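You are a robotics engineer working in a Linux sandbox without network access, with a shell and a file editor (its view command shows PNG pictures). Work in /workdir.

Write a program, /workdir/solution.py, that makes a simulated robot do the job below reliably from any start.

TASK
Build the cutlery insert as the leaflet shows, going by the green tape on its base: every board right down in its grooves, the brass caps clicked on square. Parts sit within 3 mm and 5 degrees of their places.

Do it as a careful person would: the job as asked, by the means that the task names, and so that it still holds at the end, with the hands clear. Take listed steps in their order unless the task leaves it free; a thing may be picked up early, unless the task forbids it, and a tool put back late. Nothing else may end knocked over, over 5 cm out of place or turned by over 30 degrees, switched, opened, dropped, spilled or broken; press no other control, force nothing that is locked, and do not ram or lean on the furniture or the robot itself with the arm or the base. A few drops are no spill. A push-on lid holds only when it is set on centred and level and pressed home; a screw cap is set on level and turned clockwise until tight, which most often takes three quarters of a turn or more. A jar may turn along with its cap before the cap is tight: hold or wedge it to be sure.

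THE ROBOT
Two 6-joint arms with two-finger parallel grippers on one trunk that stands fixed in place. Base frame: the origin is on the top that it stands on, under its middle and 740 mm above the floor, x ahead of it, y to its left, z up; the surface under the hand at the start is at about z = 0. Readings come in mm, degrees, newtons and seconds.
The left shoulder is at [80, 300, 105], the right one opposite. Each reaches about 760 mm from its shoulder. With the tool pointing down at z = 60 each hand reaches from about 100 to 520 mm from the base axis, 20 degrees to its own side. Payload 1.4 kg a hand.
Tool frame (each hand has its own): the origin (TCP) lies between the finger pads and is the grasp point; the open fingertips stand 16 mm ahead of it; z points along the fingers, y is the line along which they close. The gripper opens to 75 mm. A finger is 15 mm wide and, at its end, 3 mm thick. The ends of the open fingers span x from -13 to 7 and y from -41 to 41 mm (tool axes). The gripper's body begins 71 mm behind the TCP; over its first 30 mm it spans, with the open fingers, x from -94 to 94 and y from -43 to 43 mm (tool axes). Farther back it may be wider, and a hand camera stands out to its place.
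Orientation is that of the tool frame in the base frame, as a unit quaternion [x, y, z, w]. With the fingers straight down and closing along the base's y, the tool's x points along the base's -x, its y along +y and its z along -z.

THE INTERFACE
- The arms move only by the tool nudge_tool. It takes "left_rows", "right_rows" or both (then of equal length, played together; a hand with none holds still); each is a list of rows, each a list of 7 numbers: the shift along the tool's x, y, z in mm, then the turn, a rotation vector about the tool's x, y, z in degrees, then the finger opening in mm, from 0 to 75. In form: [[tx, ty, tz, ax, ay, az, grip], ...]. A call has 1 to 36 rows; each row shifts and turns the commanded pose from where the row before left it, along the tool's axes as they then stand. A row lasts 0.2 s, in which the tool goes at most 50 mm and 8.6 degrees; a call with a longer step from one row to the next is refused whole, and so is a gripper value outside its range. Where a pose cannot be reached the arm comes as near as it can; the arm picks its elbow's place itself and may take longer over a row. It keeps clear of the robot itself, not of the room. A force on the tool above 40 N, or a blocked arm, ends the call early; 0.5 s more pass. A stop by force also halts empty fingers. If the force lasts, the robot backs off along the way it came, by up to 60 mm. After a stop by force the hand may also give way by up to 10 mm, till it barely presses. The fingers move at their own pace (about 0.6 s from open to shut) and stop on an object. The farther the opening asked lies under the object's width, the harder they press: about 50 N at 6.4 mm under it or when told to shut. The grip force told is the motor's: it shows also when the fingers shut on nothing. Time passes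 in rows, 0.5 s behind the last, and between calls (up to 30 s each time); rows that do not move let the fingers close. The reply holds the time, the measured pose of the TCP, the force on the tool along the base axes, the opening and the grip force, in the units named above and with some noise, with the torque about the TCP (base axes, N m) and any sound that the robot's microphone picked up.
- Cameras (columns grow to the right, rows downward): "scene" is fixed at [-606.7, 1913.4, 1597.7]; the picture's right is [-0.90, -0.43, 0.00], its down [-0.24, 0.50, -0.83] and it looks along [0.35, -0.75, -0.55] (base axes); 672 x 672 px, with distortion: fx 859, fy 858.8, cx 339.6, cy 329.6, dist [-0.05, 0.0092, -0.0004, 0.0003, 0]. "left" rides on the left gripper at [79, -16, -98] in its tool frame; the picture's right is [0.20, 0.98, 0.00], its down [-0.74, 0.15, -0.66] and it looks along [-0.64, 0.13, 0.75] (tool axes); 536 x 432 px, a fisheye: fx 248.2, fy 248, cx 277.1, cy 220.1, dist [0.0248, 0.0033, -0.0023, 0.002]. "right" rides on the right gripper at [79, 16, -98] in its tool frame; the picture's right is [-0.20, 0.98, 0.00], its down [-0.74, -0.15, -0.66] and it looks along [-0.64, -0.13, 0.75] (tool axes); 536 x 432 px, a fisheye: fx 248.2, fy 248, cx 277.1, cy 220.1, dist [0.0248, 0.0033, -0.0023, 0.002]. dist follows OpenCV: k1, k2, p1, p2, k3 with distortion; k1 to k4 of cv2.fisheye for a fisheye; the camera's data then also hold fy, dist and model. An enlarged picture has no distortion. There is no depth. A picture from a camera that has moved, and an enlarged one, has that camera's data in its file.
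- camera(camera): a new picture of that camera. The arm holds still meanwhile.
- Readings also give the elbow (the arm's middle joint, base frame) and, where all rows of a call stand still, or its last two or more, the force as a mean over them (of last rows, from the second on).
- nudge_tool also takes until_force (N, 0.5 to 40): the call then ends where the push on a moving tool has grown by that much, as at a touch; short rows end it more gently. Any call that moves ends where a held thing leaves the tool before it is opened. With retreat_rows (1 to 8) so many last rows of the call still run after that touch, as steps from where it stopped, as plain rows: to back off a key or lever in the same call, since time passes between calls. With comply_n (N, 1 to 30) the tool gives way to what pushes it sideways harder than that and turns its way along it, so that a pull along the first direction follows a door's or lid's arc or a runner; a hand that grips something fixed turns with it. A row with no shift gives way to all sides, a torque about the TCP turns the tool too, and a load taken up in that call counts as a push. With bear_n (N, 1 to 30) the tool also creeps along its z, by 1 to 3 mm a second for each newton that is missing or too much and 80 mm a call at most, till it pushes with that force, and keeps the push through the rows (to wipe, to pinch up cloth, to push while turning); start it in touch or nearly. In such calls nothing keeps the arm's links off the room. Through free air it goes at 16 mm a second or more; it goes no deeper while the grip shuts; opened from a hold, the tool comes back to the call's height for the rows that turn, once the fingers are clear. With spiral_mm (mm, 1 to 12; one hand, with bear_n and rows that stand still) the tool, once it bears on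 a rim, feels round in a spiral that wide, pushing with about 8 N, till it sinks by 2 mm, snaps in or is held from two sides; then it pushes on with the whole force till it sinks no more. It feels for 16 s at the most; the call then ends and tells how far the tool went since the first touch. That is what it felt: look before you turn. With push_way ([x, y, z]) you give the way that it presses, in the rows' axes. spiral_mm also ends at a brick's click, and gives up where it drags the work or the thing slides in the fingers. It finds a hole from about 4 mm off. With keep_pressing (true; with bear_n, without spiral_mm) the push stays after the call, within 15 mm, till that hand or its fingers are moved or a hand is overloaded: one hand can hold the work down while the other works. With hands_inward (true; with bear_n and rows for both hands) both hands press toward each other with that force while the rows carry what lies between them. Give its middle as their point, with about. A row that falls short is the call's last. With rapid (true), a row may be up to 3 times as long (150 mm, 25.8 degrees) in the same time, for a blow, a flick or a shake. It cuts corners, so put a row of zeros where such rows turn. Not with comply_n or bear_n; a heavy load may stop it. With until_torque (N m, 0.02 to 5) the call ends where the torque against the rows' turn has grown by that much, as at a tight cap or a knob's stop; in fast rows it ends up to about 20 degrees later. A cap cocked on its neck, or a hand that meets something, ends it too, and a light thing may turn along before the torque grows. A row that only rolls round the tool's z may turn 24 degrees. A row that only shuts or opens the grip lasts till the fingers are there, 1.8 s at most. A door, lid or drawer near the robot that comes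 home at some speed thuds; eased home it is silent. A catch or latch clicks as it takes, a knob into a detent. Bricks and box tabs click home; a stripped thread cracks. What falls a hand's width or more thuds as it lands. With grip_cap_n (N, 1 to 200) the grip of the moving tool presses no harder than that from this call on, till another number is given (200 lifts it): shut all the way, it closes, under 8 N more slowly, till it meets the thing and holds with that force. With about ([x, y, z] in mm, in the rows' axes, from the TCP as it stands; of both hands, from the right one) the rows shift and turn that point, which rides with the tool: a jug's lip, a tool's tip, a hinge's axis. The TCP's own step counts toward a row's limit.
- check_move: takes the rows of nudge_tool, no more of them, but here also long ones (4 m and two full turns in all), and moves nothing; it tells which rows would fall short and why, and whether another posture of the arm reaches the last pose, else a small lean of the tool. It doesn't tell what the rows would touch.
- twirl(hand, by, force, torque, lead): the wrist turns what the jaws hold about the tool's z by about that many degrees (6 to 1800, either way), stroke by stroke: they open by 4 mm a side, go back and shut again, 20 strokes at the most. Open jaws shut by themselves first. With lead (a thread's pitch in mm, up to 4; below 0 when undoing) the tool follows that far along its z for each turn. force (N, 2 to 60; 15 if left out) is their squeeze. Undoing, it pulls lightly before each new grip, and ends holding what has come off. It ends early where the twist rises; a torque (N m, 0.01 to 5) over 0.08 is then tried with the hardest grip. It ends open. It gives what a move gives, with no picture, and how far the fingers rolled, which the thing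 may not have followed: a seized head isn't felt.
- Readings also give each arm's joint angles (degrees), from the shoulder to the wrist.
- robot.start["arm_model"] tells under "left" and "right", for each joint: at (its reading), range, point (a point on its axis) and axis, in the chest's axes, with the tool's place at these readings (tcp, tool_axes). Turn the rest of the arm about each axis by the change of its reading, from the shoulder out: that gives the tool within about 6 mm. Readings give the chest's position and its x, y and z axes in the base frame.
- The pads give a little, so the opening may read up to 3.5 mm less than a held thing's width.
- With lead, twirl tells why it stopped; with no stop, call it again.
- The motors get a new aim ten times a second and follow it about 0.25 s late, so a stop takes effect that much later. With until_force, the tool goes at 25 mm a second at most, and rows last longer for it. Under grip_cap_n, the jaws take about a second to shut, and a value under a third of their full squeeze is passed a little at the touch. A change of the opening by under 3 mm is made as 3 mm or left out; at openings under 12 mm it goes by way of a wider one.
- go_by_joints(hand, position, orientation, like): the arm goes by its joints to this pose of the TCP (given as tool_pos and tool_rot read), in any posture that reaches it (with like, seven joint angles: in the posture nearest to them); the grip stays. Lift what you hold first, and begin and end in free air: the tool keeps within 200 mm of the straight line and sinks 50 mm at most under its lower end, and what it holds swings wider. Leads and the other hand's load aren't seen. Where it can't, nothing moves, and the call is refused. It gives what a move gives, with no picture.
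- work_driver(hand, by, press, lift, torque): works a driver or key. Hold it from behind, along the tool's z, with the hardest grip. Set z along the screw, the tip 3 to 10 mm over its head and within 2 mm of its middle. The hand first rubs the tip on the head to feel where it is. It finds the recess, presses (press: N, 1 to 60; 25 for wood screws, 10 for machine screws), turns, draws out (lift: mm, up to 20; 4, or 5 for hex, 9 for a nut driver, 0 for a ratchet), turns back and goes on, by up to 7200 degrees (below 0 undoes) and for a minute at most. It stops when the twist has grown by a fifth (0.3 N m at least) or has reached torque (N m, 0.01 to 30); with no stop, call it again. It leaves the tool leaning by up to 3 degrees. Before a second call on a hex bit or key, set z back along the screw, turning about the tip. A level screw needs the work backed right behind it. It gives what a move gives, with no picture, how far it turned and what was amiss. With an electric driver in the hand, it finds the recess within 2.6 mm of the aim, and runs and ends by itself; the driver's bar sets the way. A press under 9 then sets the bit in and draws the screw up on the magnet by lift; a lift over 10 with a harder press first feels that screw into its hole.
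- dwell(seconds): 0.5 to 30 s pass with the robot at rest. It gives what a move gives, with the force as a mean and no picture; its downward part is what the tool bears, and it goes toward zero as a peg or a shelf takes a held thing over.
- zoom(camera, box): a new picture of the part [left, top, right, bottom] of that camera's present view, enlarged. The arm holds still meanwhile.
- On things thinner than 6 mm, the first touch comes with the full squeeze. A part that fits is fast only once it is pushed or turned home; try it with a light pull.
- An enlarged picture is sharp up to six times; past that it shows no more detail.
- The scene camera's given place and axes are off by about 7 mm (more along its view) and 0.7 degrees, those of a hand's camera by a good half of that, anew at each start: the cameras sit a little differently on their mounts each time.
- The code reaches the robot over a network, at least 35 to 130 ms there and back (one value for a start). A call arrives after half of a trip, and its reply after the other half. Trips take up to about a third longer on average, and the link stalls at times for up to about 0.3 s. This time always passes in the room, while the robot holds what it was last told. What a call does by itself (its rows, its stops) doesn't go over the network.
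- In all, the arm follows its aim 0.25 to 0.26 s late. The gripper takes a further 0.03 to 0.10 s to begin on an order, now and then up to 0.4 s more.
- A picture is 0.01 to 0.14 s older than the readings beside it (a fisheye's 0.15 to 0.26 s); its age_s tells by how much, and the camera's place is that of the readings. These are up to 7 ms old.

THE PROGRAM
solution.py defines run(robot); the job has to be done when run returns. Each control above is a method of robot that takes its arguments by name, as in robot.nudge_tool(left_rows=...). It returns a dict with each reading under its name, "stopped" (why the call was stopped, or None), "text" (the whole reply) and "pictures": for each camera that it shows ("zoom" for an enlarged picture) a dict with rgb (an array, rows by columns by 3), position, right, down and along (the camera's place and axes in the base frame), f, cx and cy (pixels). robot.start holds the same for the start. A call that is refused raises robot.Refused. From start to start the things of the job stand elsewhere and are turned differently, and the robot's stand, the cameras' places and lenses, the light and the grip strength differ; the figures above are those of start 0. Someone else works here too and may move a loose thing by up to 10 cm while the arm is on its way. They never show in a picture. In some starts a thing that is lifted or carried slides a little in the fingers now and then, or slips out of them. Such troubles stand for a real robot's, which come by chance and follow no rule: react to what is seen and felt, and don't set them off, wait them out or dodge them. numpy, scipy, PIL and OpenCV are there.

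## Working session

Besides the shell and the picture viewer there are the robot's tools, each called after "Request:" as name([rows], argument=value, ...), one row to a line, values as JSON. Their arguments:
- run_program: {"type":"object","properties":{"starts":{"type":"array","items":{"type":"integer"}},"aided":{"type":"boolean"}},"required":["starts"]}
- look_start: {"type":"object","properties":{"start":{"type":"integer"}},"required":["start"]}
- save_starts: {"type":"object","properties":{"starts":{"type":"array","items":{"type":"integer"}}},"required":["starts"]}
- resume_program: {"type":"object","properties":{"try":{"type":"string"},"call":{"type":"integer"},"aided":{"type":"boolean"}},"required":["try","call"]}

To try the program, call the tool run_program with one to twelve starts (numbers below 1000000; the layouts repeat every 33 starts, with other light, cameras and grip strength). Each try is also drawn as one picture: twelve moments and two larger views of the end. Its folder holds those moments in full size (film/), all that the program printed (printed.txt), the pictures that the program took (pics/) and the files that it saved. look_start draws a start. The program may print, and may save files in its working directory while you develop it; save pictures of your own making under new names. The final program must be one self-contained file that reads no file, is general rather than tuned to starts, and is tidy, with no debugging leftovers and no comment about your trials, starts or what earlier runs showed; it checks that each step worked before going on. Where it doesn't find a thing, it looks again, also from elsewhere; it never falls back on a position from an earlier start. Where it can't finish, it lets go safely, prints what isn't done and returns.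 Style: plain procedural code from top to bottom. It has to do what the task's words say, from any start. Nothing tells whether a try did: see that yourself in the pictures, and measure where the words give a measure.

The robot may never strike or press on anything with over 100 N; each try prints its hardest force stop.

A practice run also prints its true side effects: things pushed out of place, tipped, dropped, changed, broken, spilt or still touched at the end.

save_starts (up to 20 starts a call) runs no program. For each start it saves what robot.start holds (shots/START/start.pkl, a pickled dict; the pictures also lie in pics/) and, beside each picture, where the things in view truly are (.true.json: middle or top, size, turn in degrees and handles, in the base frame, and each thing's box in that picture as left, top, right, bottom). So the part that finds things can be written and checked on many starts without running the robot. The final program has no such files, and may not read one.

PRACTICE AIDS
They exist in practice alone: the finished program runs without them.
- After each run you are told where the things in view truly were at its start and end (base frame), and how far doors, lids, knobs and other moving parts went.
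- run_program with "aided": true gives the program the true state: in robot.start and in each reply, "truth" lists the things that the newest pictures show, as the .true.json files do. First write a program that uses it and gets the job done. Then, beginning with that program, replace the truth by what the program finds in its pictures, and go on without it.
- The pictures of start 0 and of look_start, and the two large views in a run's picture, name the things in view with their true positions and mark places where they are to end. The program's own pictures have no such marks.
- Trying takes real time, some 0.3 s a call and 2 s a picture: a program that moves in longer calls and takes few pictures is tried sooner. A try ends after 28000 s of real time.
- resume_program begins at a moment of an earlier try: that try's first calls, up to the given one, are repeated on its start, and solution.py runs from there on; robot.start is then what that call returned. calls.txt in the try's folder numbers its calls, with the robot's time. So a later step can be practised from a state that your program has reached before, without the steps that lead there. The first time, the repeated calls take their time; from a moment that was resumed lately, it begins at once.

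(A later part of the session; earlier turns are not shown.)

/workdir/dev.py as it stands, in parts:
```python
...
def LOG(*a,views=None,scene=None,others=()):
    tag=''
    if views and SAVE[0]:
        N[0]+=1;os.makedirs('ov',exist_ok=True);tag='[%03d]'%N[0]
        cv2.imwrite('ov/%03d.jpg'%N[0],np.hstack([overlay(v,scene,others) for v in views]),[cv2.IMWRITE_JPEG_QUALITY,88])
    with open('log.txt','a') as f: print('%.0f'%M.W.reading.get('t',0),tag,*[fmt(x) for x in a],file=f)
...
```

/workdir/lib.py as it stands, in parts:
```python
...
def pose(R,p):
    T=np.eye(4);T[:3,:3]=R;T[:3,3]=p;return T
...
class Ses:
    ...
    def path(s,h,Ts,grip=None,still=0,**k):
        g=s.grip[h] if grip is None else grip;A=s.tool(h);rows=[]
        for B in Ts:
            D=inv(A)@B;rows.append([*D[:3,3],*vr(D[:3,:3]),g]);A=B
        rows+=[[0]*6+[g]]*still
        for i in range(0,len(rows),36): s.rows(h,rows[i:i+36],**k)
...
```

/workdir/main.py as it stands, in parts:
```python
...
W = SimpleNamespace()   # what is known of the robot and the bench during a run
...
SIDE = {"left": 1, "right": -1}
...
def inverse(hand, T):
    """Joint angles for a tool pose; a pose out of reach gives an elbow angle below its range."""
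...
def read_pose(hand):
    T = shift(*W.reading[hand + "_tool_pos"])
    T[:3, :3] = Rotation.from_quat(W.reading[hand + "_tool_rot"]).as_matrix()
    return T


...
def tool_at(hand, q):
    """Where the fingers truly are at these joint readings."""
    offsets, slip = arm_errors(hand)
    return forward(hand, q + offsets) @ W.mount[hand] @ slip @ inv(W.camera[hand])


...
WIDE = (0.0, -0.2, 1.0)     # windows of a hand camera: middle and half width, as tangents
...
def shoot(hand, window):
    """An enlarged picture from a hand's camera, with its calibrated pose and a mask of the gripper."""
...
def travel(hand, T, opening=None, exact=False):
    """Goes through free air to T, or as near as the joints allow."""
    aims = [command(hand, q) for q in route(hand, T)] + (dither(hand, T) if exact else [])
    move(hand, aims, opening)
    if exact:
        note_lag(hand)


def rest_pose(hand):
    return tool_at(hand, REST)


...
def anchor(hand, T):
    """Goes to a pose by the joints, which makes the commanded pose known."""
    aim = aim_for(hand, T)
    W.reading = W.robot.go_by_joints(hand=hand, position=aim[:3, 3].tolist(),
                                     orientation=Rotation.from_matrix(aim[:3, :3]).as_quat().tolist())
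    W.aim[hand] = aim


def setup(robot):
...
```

```bash
cd /workdir/runs/013_start2 && sed 's/  */ /g' log.txt | cut -c1-170 | uniq | grep -v 'chest' ; ls ov; python3 -c "
import cv2,numpy as np,glob
f=sorted(glob.glob('ov/*'))
r=lambda n:cv2.imread(f[n])
cv2.imwrite('/tmp/m.png',np.vstack([np.hstack([r(1),r(2)]),np.hstack([r(5),r(7),r(-1)])]))"
```

```text
143 plan cap [423.2 537.51 12. ] left grip [ 0. 0. -9.] -5.00 lean 0 to [-128. 188. 70.] 180.00 cost 8.66 3.11
153 [001] part cap share 0.67 n 80 sd [0.19 0.43 0.96 0.57 0.56 0.58] 1.00 [-6.58 0.95 -0.44 -0.02 0.16 -0.23]
157 [002] part cap share 0.81 n 103 sd [0.17 0.42 0.78 0.56 0.55 0.46] 1.00 [-0.64 0.05 0.16 0.03 0.16 0.02]
161 down [ 0.63 0.23 0.9 -0.05 -0.08 -0.16] F [ 1.1 -0.3 3.5] 47.50 None 
162 shut [ 0.7 0.49 1.01 -0.05 -0.08 -0.27] F [0.7 0.3 0.5] 27.20 None 
164 [003] held cap share 1.00 n 30 sd [0.33 0.61 0.92 0.99 1.28 0.87] 1.00 [ 0.61 0. 0.8 -0.03 0.25 -0.12]
174 [004] held cap share 1.00 n 31 sd [0.19 0.34 0.46 0.3 0.48 0.29] 1.00 [-0.63 0.06 0.81 0.02 0.08 -0.03]
174 [005] base left share 0.85 n 521 sd [0.35 0.19 0.59 0.13 0.14 0.07] [-0.3 2.46 -0.98 0.49 0.09 -0.03]
174 off [-0.72 1.02 58.01 0.25 0.28 -0.34]
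178 [006] held cap share 1.00 n 31 sd [0.18 0.34 0.46 0.3 0.48 0.29] 1.00 [-0.48 -0.05 0.17 0.01 0.08 -0.03]
178 [007] base left share 0.82 n 425 sd [0.41 0.2 0.62 0.15 0.13 0.08] [-0.1 1.13 -1.39 0.41 -0.03 -0.02]
178 off [-0.26 0.1 21.61 0.23 0.02 0.25]
184 in [-0.25 0.09 -1.12 -0.36 -0.24 -0.08] F [ 0.2 -0.8 5.1] 27.20 None 
184 [008] held cap share 1.00 n 31 sd [0.26 0.38 0.55 0.3 1.35 0.3 ] 1.00 [ 0.11 -0.12 -0.1 0.01 0.51 -0. ]
184 off [-0.01 0.04 1.04 0.25 0.86 0.11]
186 home 5 [-0.04 0.29 -0.73 -0.44 -0.32 -0.23] F [-0.3 -1. 9.1] 27.20 None 
187 home 12 [-0.35 0.02 0.37 -0.69 -0.56 -0.23] F [-0.4 -1.8 13.7] 27.20 None 
188 home 22 [ 0.01 -0.26 1.98 -0.85 -0.56 -0.23] F [-0.7 -1.2 23.4] 27.20 None 
190 home 35 [ 1.1 -2.01 4.62 -0.72 -0.23 -0.39] F [-3. -0.2 34.7] 27.20 None 
194 open [-0.81 0.56 0.26 -1.02 -0.57 -0.14] F [-0.1 0.2 0.3] 48.30 None 
196 [009] part cap share 0.85 n 116 sd [0.11 0.37 0.72 0.55 0.5 0.36] 1.00 [-0.71 0.4 -1.73 0.02 0.13 0.25]
203 press -5 [ 1.33 -0.29 -4.92 0.55 -0.07 0.24] F [-0.5 -0.8 0.2] 0.00 None 
204 press 5 [ 0.53 -0.8 1.11 0.37 -0.27 0.13] F [ 0.6 -0.2 7.1] 0.00 None 
206 press 15 [ 0.55 -0.6 1.61 0.45 -0.41 -0.01] F [ 0.8 -0.4 16.5] 0.00 None 
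208 press 25 [ 1.11 -0.25 2.13 0.31 -0.96 -0.13] F [ 0.6 -1.1 25.4] 0.00 None 
210 press 35 [ 2.91 -0.58 5.09 0.37 -0.74 -0.13] F [ 0.4 -0.4 32.1] 0.00 None 
211 press 45 [ 6.4 -1.7 -0.48 0.62 -0.22 -0.13] F [ 0. -0.9 0. ] 0.00 stopped in row 3 (left hand): the force on the tool passed its limit at 42 N (the readings are from 
211 n row 3 (left hand): the force on the tool passed its limit at 42 N (the readings are from after the stop); the commanded pose is now the measured one
216 [010] end
001.jpg
002.jpg
003.jpg
004.jpg
005.jpg
006.jpg
007.jpg
008.jpg
009.jpg
010.jpg
```

View /tmp/m.png

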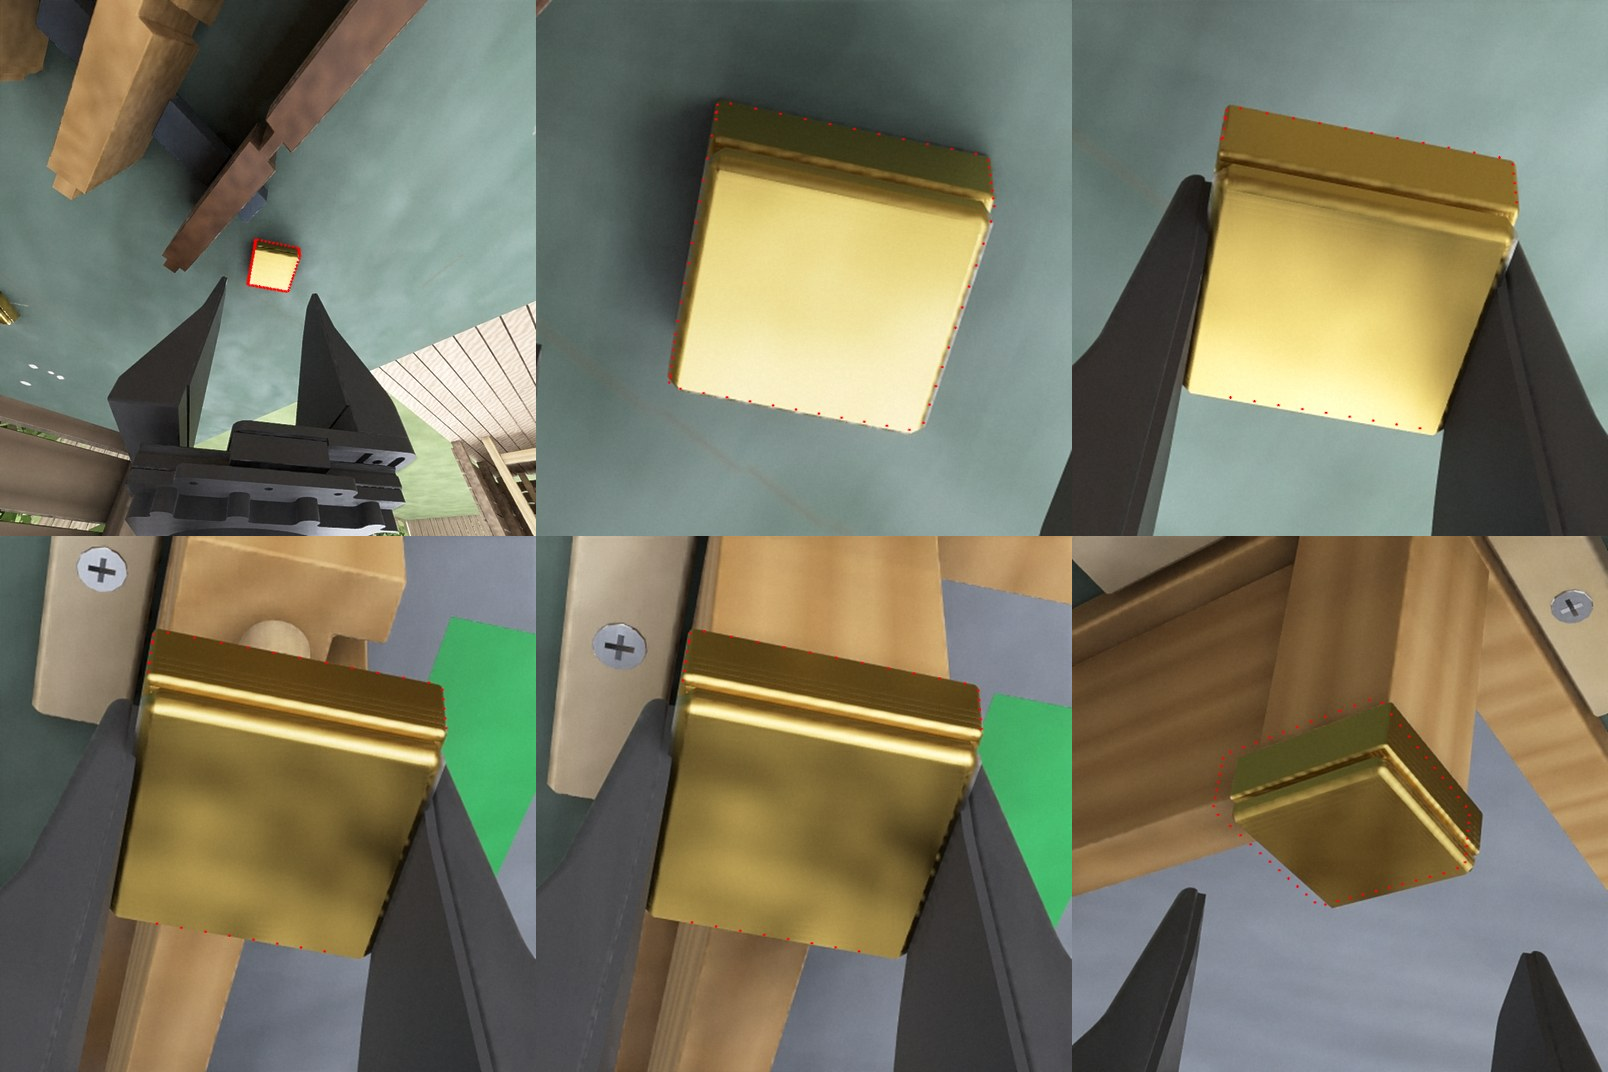

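```bash
cd /workdir
cat > solution.py <<'E'
import sys; sys.path.insert(0,'/workdir')
import main,pickle
from main import *
import dev
from dev import LOG
def run(robot):
    setup(robot)
    for h in SIDE:
        travel(h,rest_pose(h));anchor(h,rest_pose(h))
    V=[];TR={}
    z=robot.zoom
    def zoom(**k):
        r=z(**k)
        for t in r['truth']: TR[(t['name'],tuple(t['centre']))]=t
        return r
    W.robot=SimpleNamespace(zoom=zoom,nudge_tool=robot.nudge_tool)
    for h in SIDE:
        for roll,swings in ((90,range(-90,80,32)),(-90,range(54,-110,-32))):
            for s in swings:
                travel(h,tool_at(h,np.array([s,0,75,84,90,roll])))
                V.append(shoot(h,WIDE))
                LOG(h,s,inverse(h,W.aim[h])-inverse(h,read_pose(h)),np.array(W.reading[h+'_contact_force']))
        travel(h,rest_pose(h))
    pickle.dump((V,list(TR.values()),{k:v for k,v in vars(W).items() if k not in('robot','reading')}),open('survey.pkl','wb'))
E
```

```text
(no output)
```

Request:
run_program(starts=[17,19], aided=true)

```text
start 17: the program ran to its end; ended at 121 s after 54 calls; force stops 0; side effects: none; picture: runs/014_start17/film.png
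truly, at the start (base frame, mm): long oak wall middle [365.0, 12.0, 29.0], turned 0.0 degrees; short oak wall middle [320.0, 98.0, 29.0], turned 0.0 degrees; long oak wall middle [365.0, 55.0, 29.0], turned 0.0 degrees; short oak wall middle [320.0, 141.0, 29.0], turned 0.0 degrees; walnut divider middle [656.0, 160.0, 23.0], turned 87.0 degrees; walnut divider middle [41.0, -525.0, 23.0], turned 63.0 degrees; walnut divider middle [464.0, -730.0, 23.0], turned -2.0 degrees; beech slat middle [210.0, -645.0, 27.0], turned -90.0 degrees; beech slat middle [254.0, -645.0, 27.0], turned -90.0 degrees; beech slat middle [298.0, -645.0, 27.0], turned -90.0 degrees; beech slat middle [342.0, -645.0, 27.0], turned -90.0 degrees; beech slat middle [386.0, -645.0, 27.0], turned -90.0 degrees; beech slat middle [430.0, -645.0, 27.0], turned -90.0 degrees; beech slat middle [474.0, -645.0, 27.0], turned -90.0 degrees; brass corner cap middle [502.0, 122.0, 6.0], turned 159.0 degrees; brass corner cap middle [528.0, 193.0, 6.0], turned -23.0 degrees
truly, at the end (base frame, mm): long oak wall middle [365.0, 12.0, 29.0], turned 0.0 degrees; short oak wall middle [320.0, 98.0, 29.0], turned 0.0 degrees; long oak wall middle [365.0, 55.0, 29.0], turned 0.0 degrees; short oak wall middle [320.0, 141.0, 29.0], turned 0.0 degrees; walnut divider middle [656.0, 160.0, 23.0], turned 87.0 degrees; walnut divider middle [41.0, -525.0, 23.0], turned 63.0 degrees; walnut divider middle [464.0, -730.0, 23.0], turned -2.0 degrees; beech slat middle [210.0, -645.0, 27.0], turned -90.0 degrees; beech slat middle [254.0, -645.0, 27.0], turned -90.0 degrees; beech slat middle [298.0, -645.0, 27.0], turned -90.0 degrees; beech slat middle [342.0, -645.0, 27.0], turned -90.0 degrees; beech slat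 middle [386.0, -645.0, 27.0], turned -90.0 degrees; beech slat middle [430.0, -645.0, 27.0], turned -90.0 degrees; beech slat middle [474.0, -645.0, 27.0], turned -90.0 degrees; brass corner cap middle [502.0, 122.0, 6.0], turned 159.0 degrees; brass corner cap middle [528.0, 193.0, 6.0], turned -23.0 degrees

start 19: the program ran to its end; ended at 127 s after 54 calls; force stops 0; side effects: none; picture: runs/014_start19/film.png
truly, at the start (base frame, mm): long oak wall middle [365.0, 512.0, 29.0], turned 0.0 degrees; short oak wall middle [320.0, 598.0, 29.0], turned 0.0 degrees; long oak wall middle [365.0, 555.0, 29.0], turned 0.0 degrees; short oak wall middle [320.0, 641.0, 29.0], turned 0.0 degrees; walnut divider middle [289.0, 777.0, 23.0], turned -45.0 degrees; walnut divider middle [113.0, -39.0, 23.0], turned 101.0 degrees; walnut divider middle [381.0, -275.0, 23.0], turned -151.0 degrees; beech slat middle [210.0, -145.0, 27.0], turned -90.0 degrees; beech slat middle [254.0, -145.0, 27.0], turned -90.0 degrees; beech slat middle [298.0, -145.0, 27.0], turned -90.0 degrees; beech slat middle [342.0, -145.0, 27.0], turned -90.0 degrees; beech slat middle [386.0, -145.0, 27.0], turned -90.0 degrees; beech slat middle [430.0, -145.0, 27.0], turned -90.0 degrees; beech slat middle [474.0, -145.0, 27.0], turned -90.0 degrees; brass corner cap middle [630.0, 650.0, 6.0], turned 160.0 degrees; brass corner cap middle [561.0, 673.0, 6.0], turned 3.0 degrees
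truly, at the end (base frame, mm): long oak wall middle [365.0, 512.0, 29.0], turned 0.0 degrees; short oak wall middle [320.0, 598.0, 29.0], turned 0.0 degrees; long oak wall middle [365.0, 555.0, 29.0], turned 0.0 degrees; short oak wall middle [320.0, 641.0, 29.0], turned 0.0 degrees; walnut divider middle [289.0, 777.0, 23.0], turned -45.0 degrees; walnut divider middle [113.0, -39.0, 23.0], turned 101.0 degrees; walnut divider middle [381.0, -275.0, 23.0], turned -151.0 degrees; beech slat middle [210.0, -145.0, 27.0], turned -90.0 degrees; beech slat middle [298.0, -145.0, 27.0], turned -90.0 degrees; beech slat middle [342.0, -145.0, 27.0], turned -90.0 degrees; beech slat middle [386.0, -145.0, 27.0], turned -90.0 degrees; beech slat middle [430.0, -145.0, 27.0], turned -90.0 degrees; beech slat middle [474.0, -145.0, 27.0], turned -90.0 degrees; brass corner cap middle [630.0, 650.0, 6.0], turned 160.0 degrees; brass corner cap middle [561.0, 673.0, 6.0], turned 3.0 degrees; brass corner cap middle [593.0, -78.0, 6.0], turned 25.0 degrees
```

```bash
cd /workdir && ls && wc -l src/*.py && cat src/10_head.py src/20_parts.py
```

```text
__pycache__
build.sh
dev.py
lib.py
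main.py
mont.py
pics
runs
shots
solution.py
src
start0
vis.py
  152 src/10_head.py
  102 src/20_parts.py
  214 src/30_vision.py
   66 src/35_space.py
  153 src/40_motion.py
   80 src/50_calibrate.py
  107 src/60_handle.py
  114 src/70_plan.py
   33 src/90_run.py
 1021 total
"""Builds the cutlery insert: four walls, three dividers, seven slats and four brass caps.

The hand cameras find every part. Edge models of the parts are fitted to enlarged pictures, which
calibrates the arms against the base, guides each grasp and lines a held part up with its grooves.
Lengths are in mm, angles in degrees; poses are 4 x 4 matrices in the robot's base frame.
"""
import itertools
from types import SimpleNamespace

import cv2
import numpy as np
from numpy.linalg import inv, norm
from scipy import ndimage
from scipy.optimize import linear_sum_assignment
from scipy.spatial.transform import Rotation

W = SimpleNamespace()   # what is known of the robot and the bench during a run


class Trouble(Exception):
    """A step did not work as planned."""


# ---------------------------------------------------------------- poses

def turn(x=0.0, y=0.0, z=0.0):
    """Pose that turns by a rotation vector."""
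    T = np.eye(4)
    T[:3, :3] = cv2.Rodrigues(np.radians([x, y, z]))[0]
    return T


def shift(x=0.0, y=0.0, z=0.0):
    T = np.eye(4)
    T[:3, 3] = x, y, z
    return T


def twist(v):
    """Pose from three shifts and a rotation vector."""
    return shift(*v[:3]) @ turn(*v[3:])


def untwist(T):
    return np.r_[T[:3, 3], np.degrees(Rotation.from_matrix(T[:3, :3]).as_rotvec())]


def apply(T, points):
    return np.asarray(points, float) @ T[:3, :3].T + T[:3, 3]


def heading(T):
    return np.degrees(np.arctan2(T[1, 0], T[0, 0]))


def upright(x, y, z, yaw):
    return shift(x, y, z) @ turn(z=yaw)


def between(A, B, share):
    T = A @ turn(*untwist(inv(A) @ B)[3:] * share)
    T[:3, 3] += (B - A)[:3, 3] * share
    return T


def pointing(x, y, z, yaw, pitch=0.0, roll=0.0):
    """Tool pose, fingers down, camera looking along yaw; pitch leans the fingers that way too."""
    return upright(x, y, z, yaw) @ turn(y=180 - pitch) @ turn(x=roll)


# ---------------------------------------------------------------- the arms

SIDE = {"left": 1, "right": -1}
LINKS = np.array([264.0, 252.3, 74.0])
ELBOW_BEND = 13.76
WRIST = np.array([-44.0, 0.0, -166.3])      # wrist centre in the tool frame
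JOINT_LOW = np.array([-148.0, -88.0, 24.0, -88.0, 2.0, -118.0])
JOINT_HIGH = np.array([173.0, 118.0, 175.0, 88.0, 178.0, 118.0])


def forward(hand, q):
    side = SIDE[hand]
    slopes = np.radians([q[1], q[1] + q[2] - ELBOW_BEND, q[1] + q[2] + q[3]])
    return (shift(*W.shoulder[hand]) @ turn(z=-side * q[0])
            @ shift(20 + np.sin(slopes) @ LINKS, 0, np.cos(slopes) @ LINKS) @ turn(y=np.degrees(slopes[2]))
            @ turn(x=side * (90 - q[4])) @ turn(z=-side * q[5]) @ shift(*-WRIST))


def inverse(hand, T):
    """Joint angles for a tool pose; a pose out of reach gives an elbow angle below its range."""
    side = SIDE[hand]
    wrist = apply(T, WRIST) - W.shoulder[hand]
    swing = np.degrees(np.arctan2(wrist[1], wrist[0]))
    R = turn(z=-swing)[:3, :3] @ T[:3, :3]
    slope = np.arctan2(R[0, 2], R[2, 2]) % (2 * np.pi)
    out = np.hypot(wrist[0], wrist[1]) - 20 - LINKS[2] * np.sin(slope)
    up = wrist[2] - LINKS[2] * np.cos(slope)
    cosine = (out ** 2 + up ** 2 - LINKS[0] ** 2 - LINKS[1] ** 2) / (2 * LINKS[0] * LINKS[1])
    bend = np.arccos(np.clip(cosine, -1, 1))
    upper = np.arctan2(out, up) - np.arctan2(LINKS[1] * np.sin(bend), LINKS[0] + LINKS[1] * np.cos(bend))
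    upper, elbow = np.degrees(upper), np.degrees(bend) + ELBOW_BEND
    return np.array([-side * swing, upper, elbow, np.degrees(slope) - upper - elbow,
                     90 + side * np.degrees(np.arcsin(np.clip(R[1, 2], -1, 1))),
                     -side * np.degrees(np.arctan2(R[1, 0], R[1, 1]))])


def other_hand(hand):
    return "left" if hand == "right" else "right"


def joints(hand):
    return np.delete(W.reading[hand + "_joint angles"], 2)


def read_pose(hand):
    T = shift(*W.reading[hand + "_tool_pos"])
    T[:3, :3] = Rotation.from_quat(W.reading[hand + "_tool_rot"]).as_matrix()
    return T


def arm_errors(hand, state=None):
    """The calibrated joint offsets of an arm and the shift of its camera."""
    errors = (W.state if state is None else state)[3:].reshape(2, 12)[int(hand == "right")]
    return errors[:6], twist(errors[6:])


def true_camera(hand, q, given, state=None):
    offsets, slip = arm_errors(hand, state)
    return forward(hand, q + offsets) @ inv(forward(hand, q)) @ given @ slip


def tool(hand):
    """Where the fingers truly are."""
    return true_camera(hand, joints(hand), read_pose(hand) @ W.mount[hand]) @ inv(W.camera[hand])


def tool_at(hand, q):
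    """Where the fingers truly are at these joint readings."""
    offsets, slip = arm_errors(hand)
    return forward(hand, q + offsets) @ W.mount[hand] @ slip @ inv(W.camera[hand])


def joints_for(hand, T):
    """The joint readings at which the fingers are truly at T."""
    offsets, slip = arm_errors(hand)
    return inverse(hand, T @ W.camera[hand] @ inv(W.mount[hand] @ slip)) - offsets


def leeway(hand, T):
    """Degrees left to the nearest joint limit."""
    q = joints_for(hand, T)
    return min((q - JOINT_LOW).min(), (JOINT_HIGH - q).min())


# ---------------------------------------------------------------- the parts, as sets of boxes

MAT, FELT, OAK, WALNUT, BEECH, BRASS, TAPE = range(7)
COLOURS = np.log([[108, 138, 130], [155, 165, 192], [222, 175, 112], [135, 88, 70], [235, 215, 182],
                  [175, 142, 40], [55, 170, 85]])
FEATURES = np.array([[1 / 6, 1 / 6, 1 / 6], [1, -1, 0], [0, -1, 1]])    # brightness, red and blue of a log colour
FLOOR = 8.0                 # top of the base plate
POST_X, POST_Y, POST_TOP = 128.0, 188.0, FLOOR + 50
ROW, COLUMN = 60.0, 94.0    # pitch of the grooves
SIZE = {"long wall": (363, 12, 50), "short wall": (243, 12, 50), "divider": (251, 12, 46),
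        "slat": (89, 6, 46), "cap": (28, 28, 12)}
MATERIAL = {"long wall": OAK, "short wall": OAK, "divider": WALNUT, "slat": BEECH, "cap": BRASS}


def box(xs, ys, zs, material, sharp=True):
    return [min(xs), min(ys), min(zs), max(xs), max(ys), max(zs), material, sharp]


def base_boxes():
    """The base, its long sides along y and its tape towards -x and +y."""
    boxes = [box((-140, 140), (-200, 200), (0, FLOOR), OAK), box((-122, 122), (-182, 182), (6, FLOOR + 0.2), FELT),
             box((-97, -73), (116, 166), (6, FLOOR + 0.3), TAPE)]
    for sx, sy in itertools.product((1, -1), repeat=2):
        for xs, ys in (((3.5, 12), (-12, 12)), ((-12, 12), (3.5, 12)), ((-6, 12), (-6, 12)), ((-12, -3.5), (-12, -3.5))):
            boxes.append(box(sx * np.add(POST_X, xs), sy * np.add(POST_Y, ys), (FLOOR, POST_TOP), OAK))
        boxes.append(box(sx * np.add(POST_X, (-5, 5)), sy * np.add(POST_Y, (-5, 5)), (FLOOR, POST_TOP + 8), BEECH, False))
    return boxes


def part_boxes(kind):
    """A part with its origin in the middle of its top, x along it; a wall has its grooves towards +y."""
    length, _, height = SIZE[kind]
    material = MATERIAL[kind]
    if kind == "cap":
        return [box((-14, 14), (-14, 14), (-12, -1.5), BRASS), box((-12.5, 12.5), (-12.5, 12.5), (-12, 0), BRASS)]
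    if kind == "slat":
        return [box((-44.5, 44.5), (-3, 3), (-40, 0), BEECH), box((-43, 43), (-1.5, 1.5), (-46, -40), BEECH, False)]
    pitch = COLUMN if kind == "long wall" else ROW
    shoulder = length / 2 - (4 if kind == "divider" else 6)
    cuts = [-shoulder] + [k * pitch + d for k in (-1, 0, 1) for d in (-3.5, 3.5)] + [shoulder]
    web = (-2 if kind == "divider" else -6, 2)
    boxes = [box(cuts[i:i + 2], web if i % 2 else (-6, 6), (-height, 0), material) for i in range(7)]
    return boxes + [box((s * shoulder, s * length / 2), (-3, 3), (6 - height, 0), material) for s in (1, -1)]


def edge_points(boxes):
    """Points on the sharp edges of the boxes: place, direction and the length each stands for."""
    rows = {}
    for b in boxes[boxes[:, 7] > 0]:
        for axis, i, j in itertools.product(range(3), (0, 1), (0, 1)):
            length = b[3 + axis] - b[axis]
            count = int(length / (0.9 if length < 7 else 1.4 if length < 13 else 2.5 if length < 51 else 5))
            for k in range(count if length > 2.6 else 0):
                share = np.roll([(k + 0.5) / count, i, j], axis)
                point = b[:3] + share * (b[3:6] - b[:3])
                if norm(point - b[:3]) > 0:
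                    rows[tuple(point.round(1))] = [*point, *np.eye(3)[axis], length / count]
    rows = np.array(list(rows.values()))
    filled = 0
    for a, b in itertools.product((0.1, -0.1), repeat=2):
        probe = (rows[:, :3] + a * np.roll(rows[:, 3:6], 1, 1) + b * np.roll(rows[:, 3:6], 2, 1))[:, None]
        filled = filled + ((probe > boxes[:, :3]) & (probe < boxes[:, 3:6])).all(2).any(1)
    return rows[filled % 2 == 1]


def in_groove(kind, points):
    """Which of these points on a part's surface lie in the shade of a groove."""
    x, y, z = np.abs(points).T
    if kind == "base":
        x, y = x - POST_X, y - POST_Y
        return (z > FLOOR + 1) & (z < POST_TOP - 0.1) & (np.maximum(x, y) < 3.6) & (np.maximum(x, y) > -3.6) & (np.minimum(x, y) > -11.9)
    if kind in ("slat", "cap"):
        return np.zeros(len(points), bool)
    pitch = COLUMN if kind == "long wall" else ROW
    return (np.minimum(x, np.abs(x - pitch)) < 3.6) & (y < 5.9) & (z > 0.1)


BOXES = {kind: np.array(part_boxes(kind), float) for kind in SIZE}
BOXES["base"] = np.array(base_boxes(), float)
EDGES = {kind: edge_points(boxes) for kind, boxes in BOXES.items()}
BOUNDS = {kind: np.r_[boxes[:, :3].min(0), boxes[:, 3:6].max(0)] for kind, boxes in BOXES.items()}


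def corners(kind):
    return np.array(list(itertools.product(*BOUNDS[kind].reshape(2, 3).T)))


def base_pose(state=None):
    x, y, yaw = (W.state if state is None else state)[:3]
    return upright(x, y, 0, yaw)


def pose_of(part):
    """A part's pose is kept relative to the hand that holds it, or else to the base."""
    holders = [hand for hand in SIDE if W.held[hand] is part]
    return (tool(holders[0]) if holders else base_pose()) @ part.pose


def scenery(parts):
    return [(part.kind, pose_of(part)) for part in parts]
```

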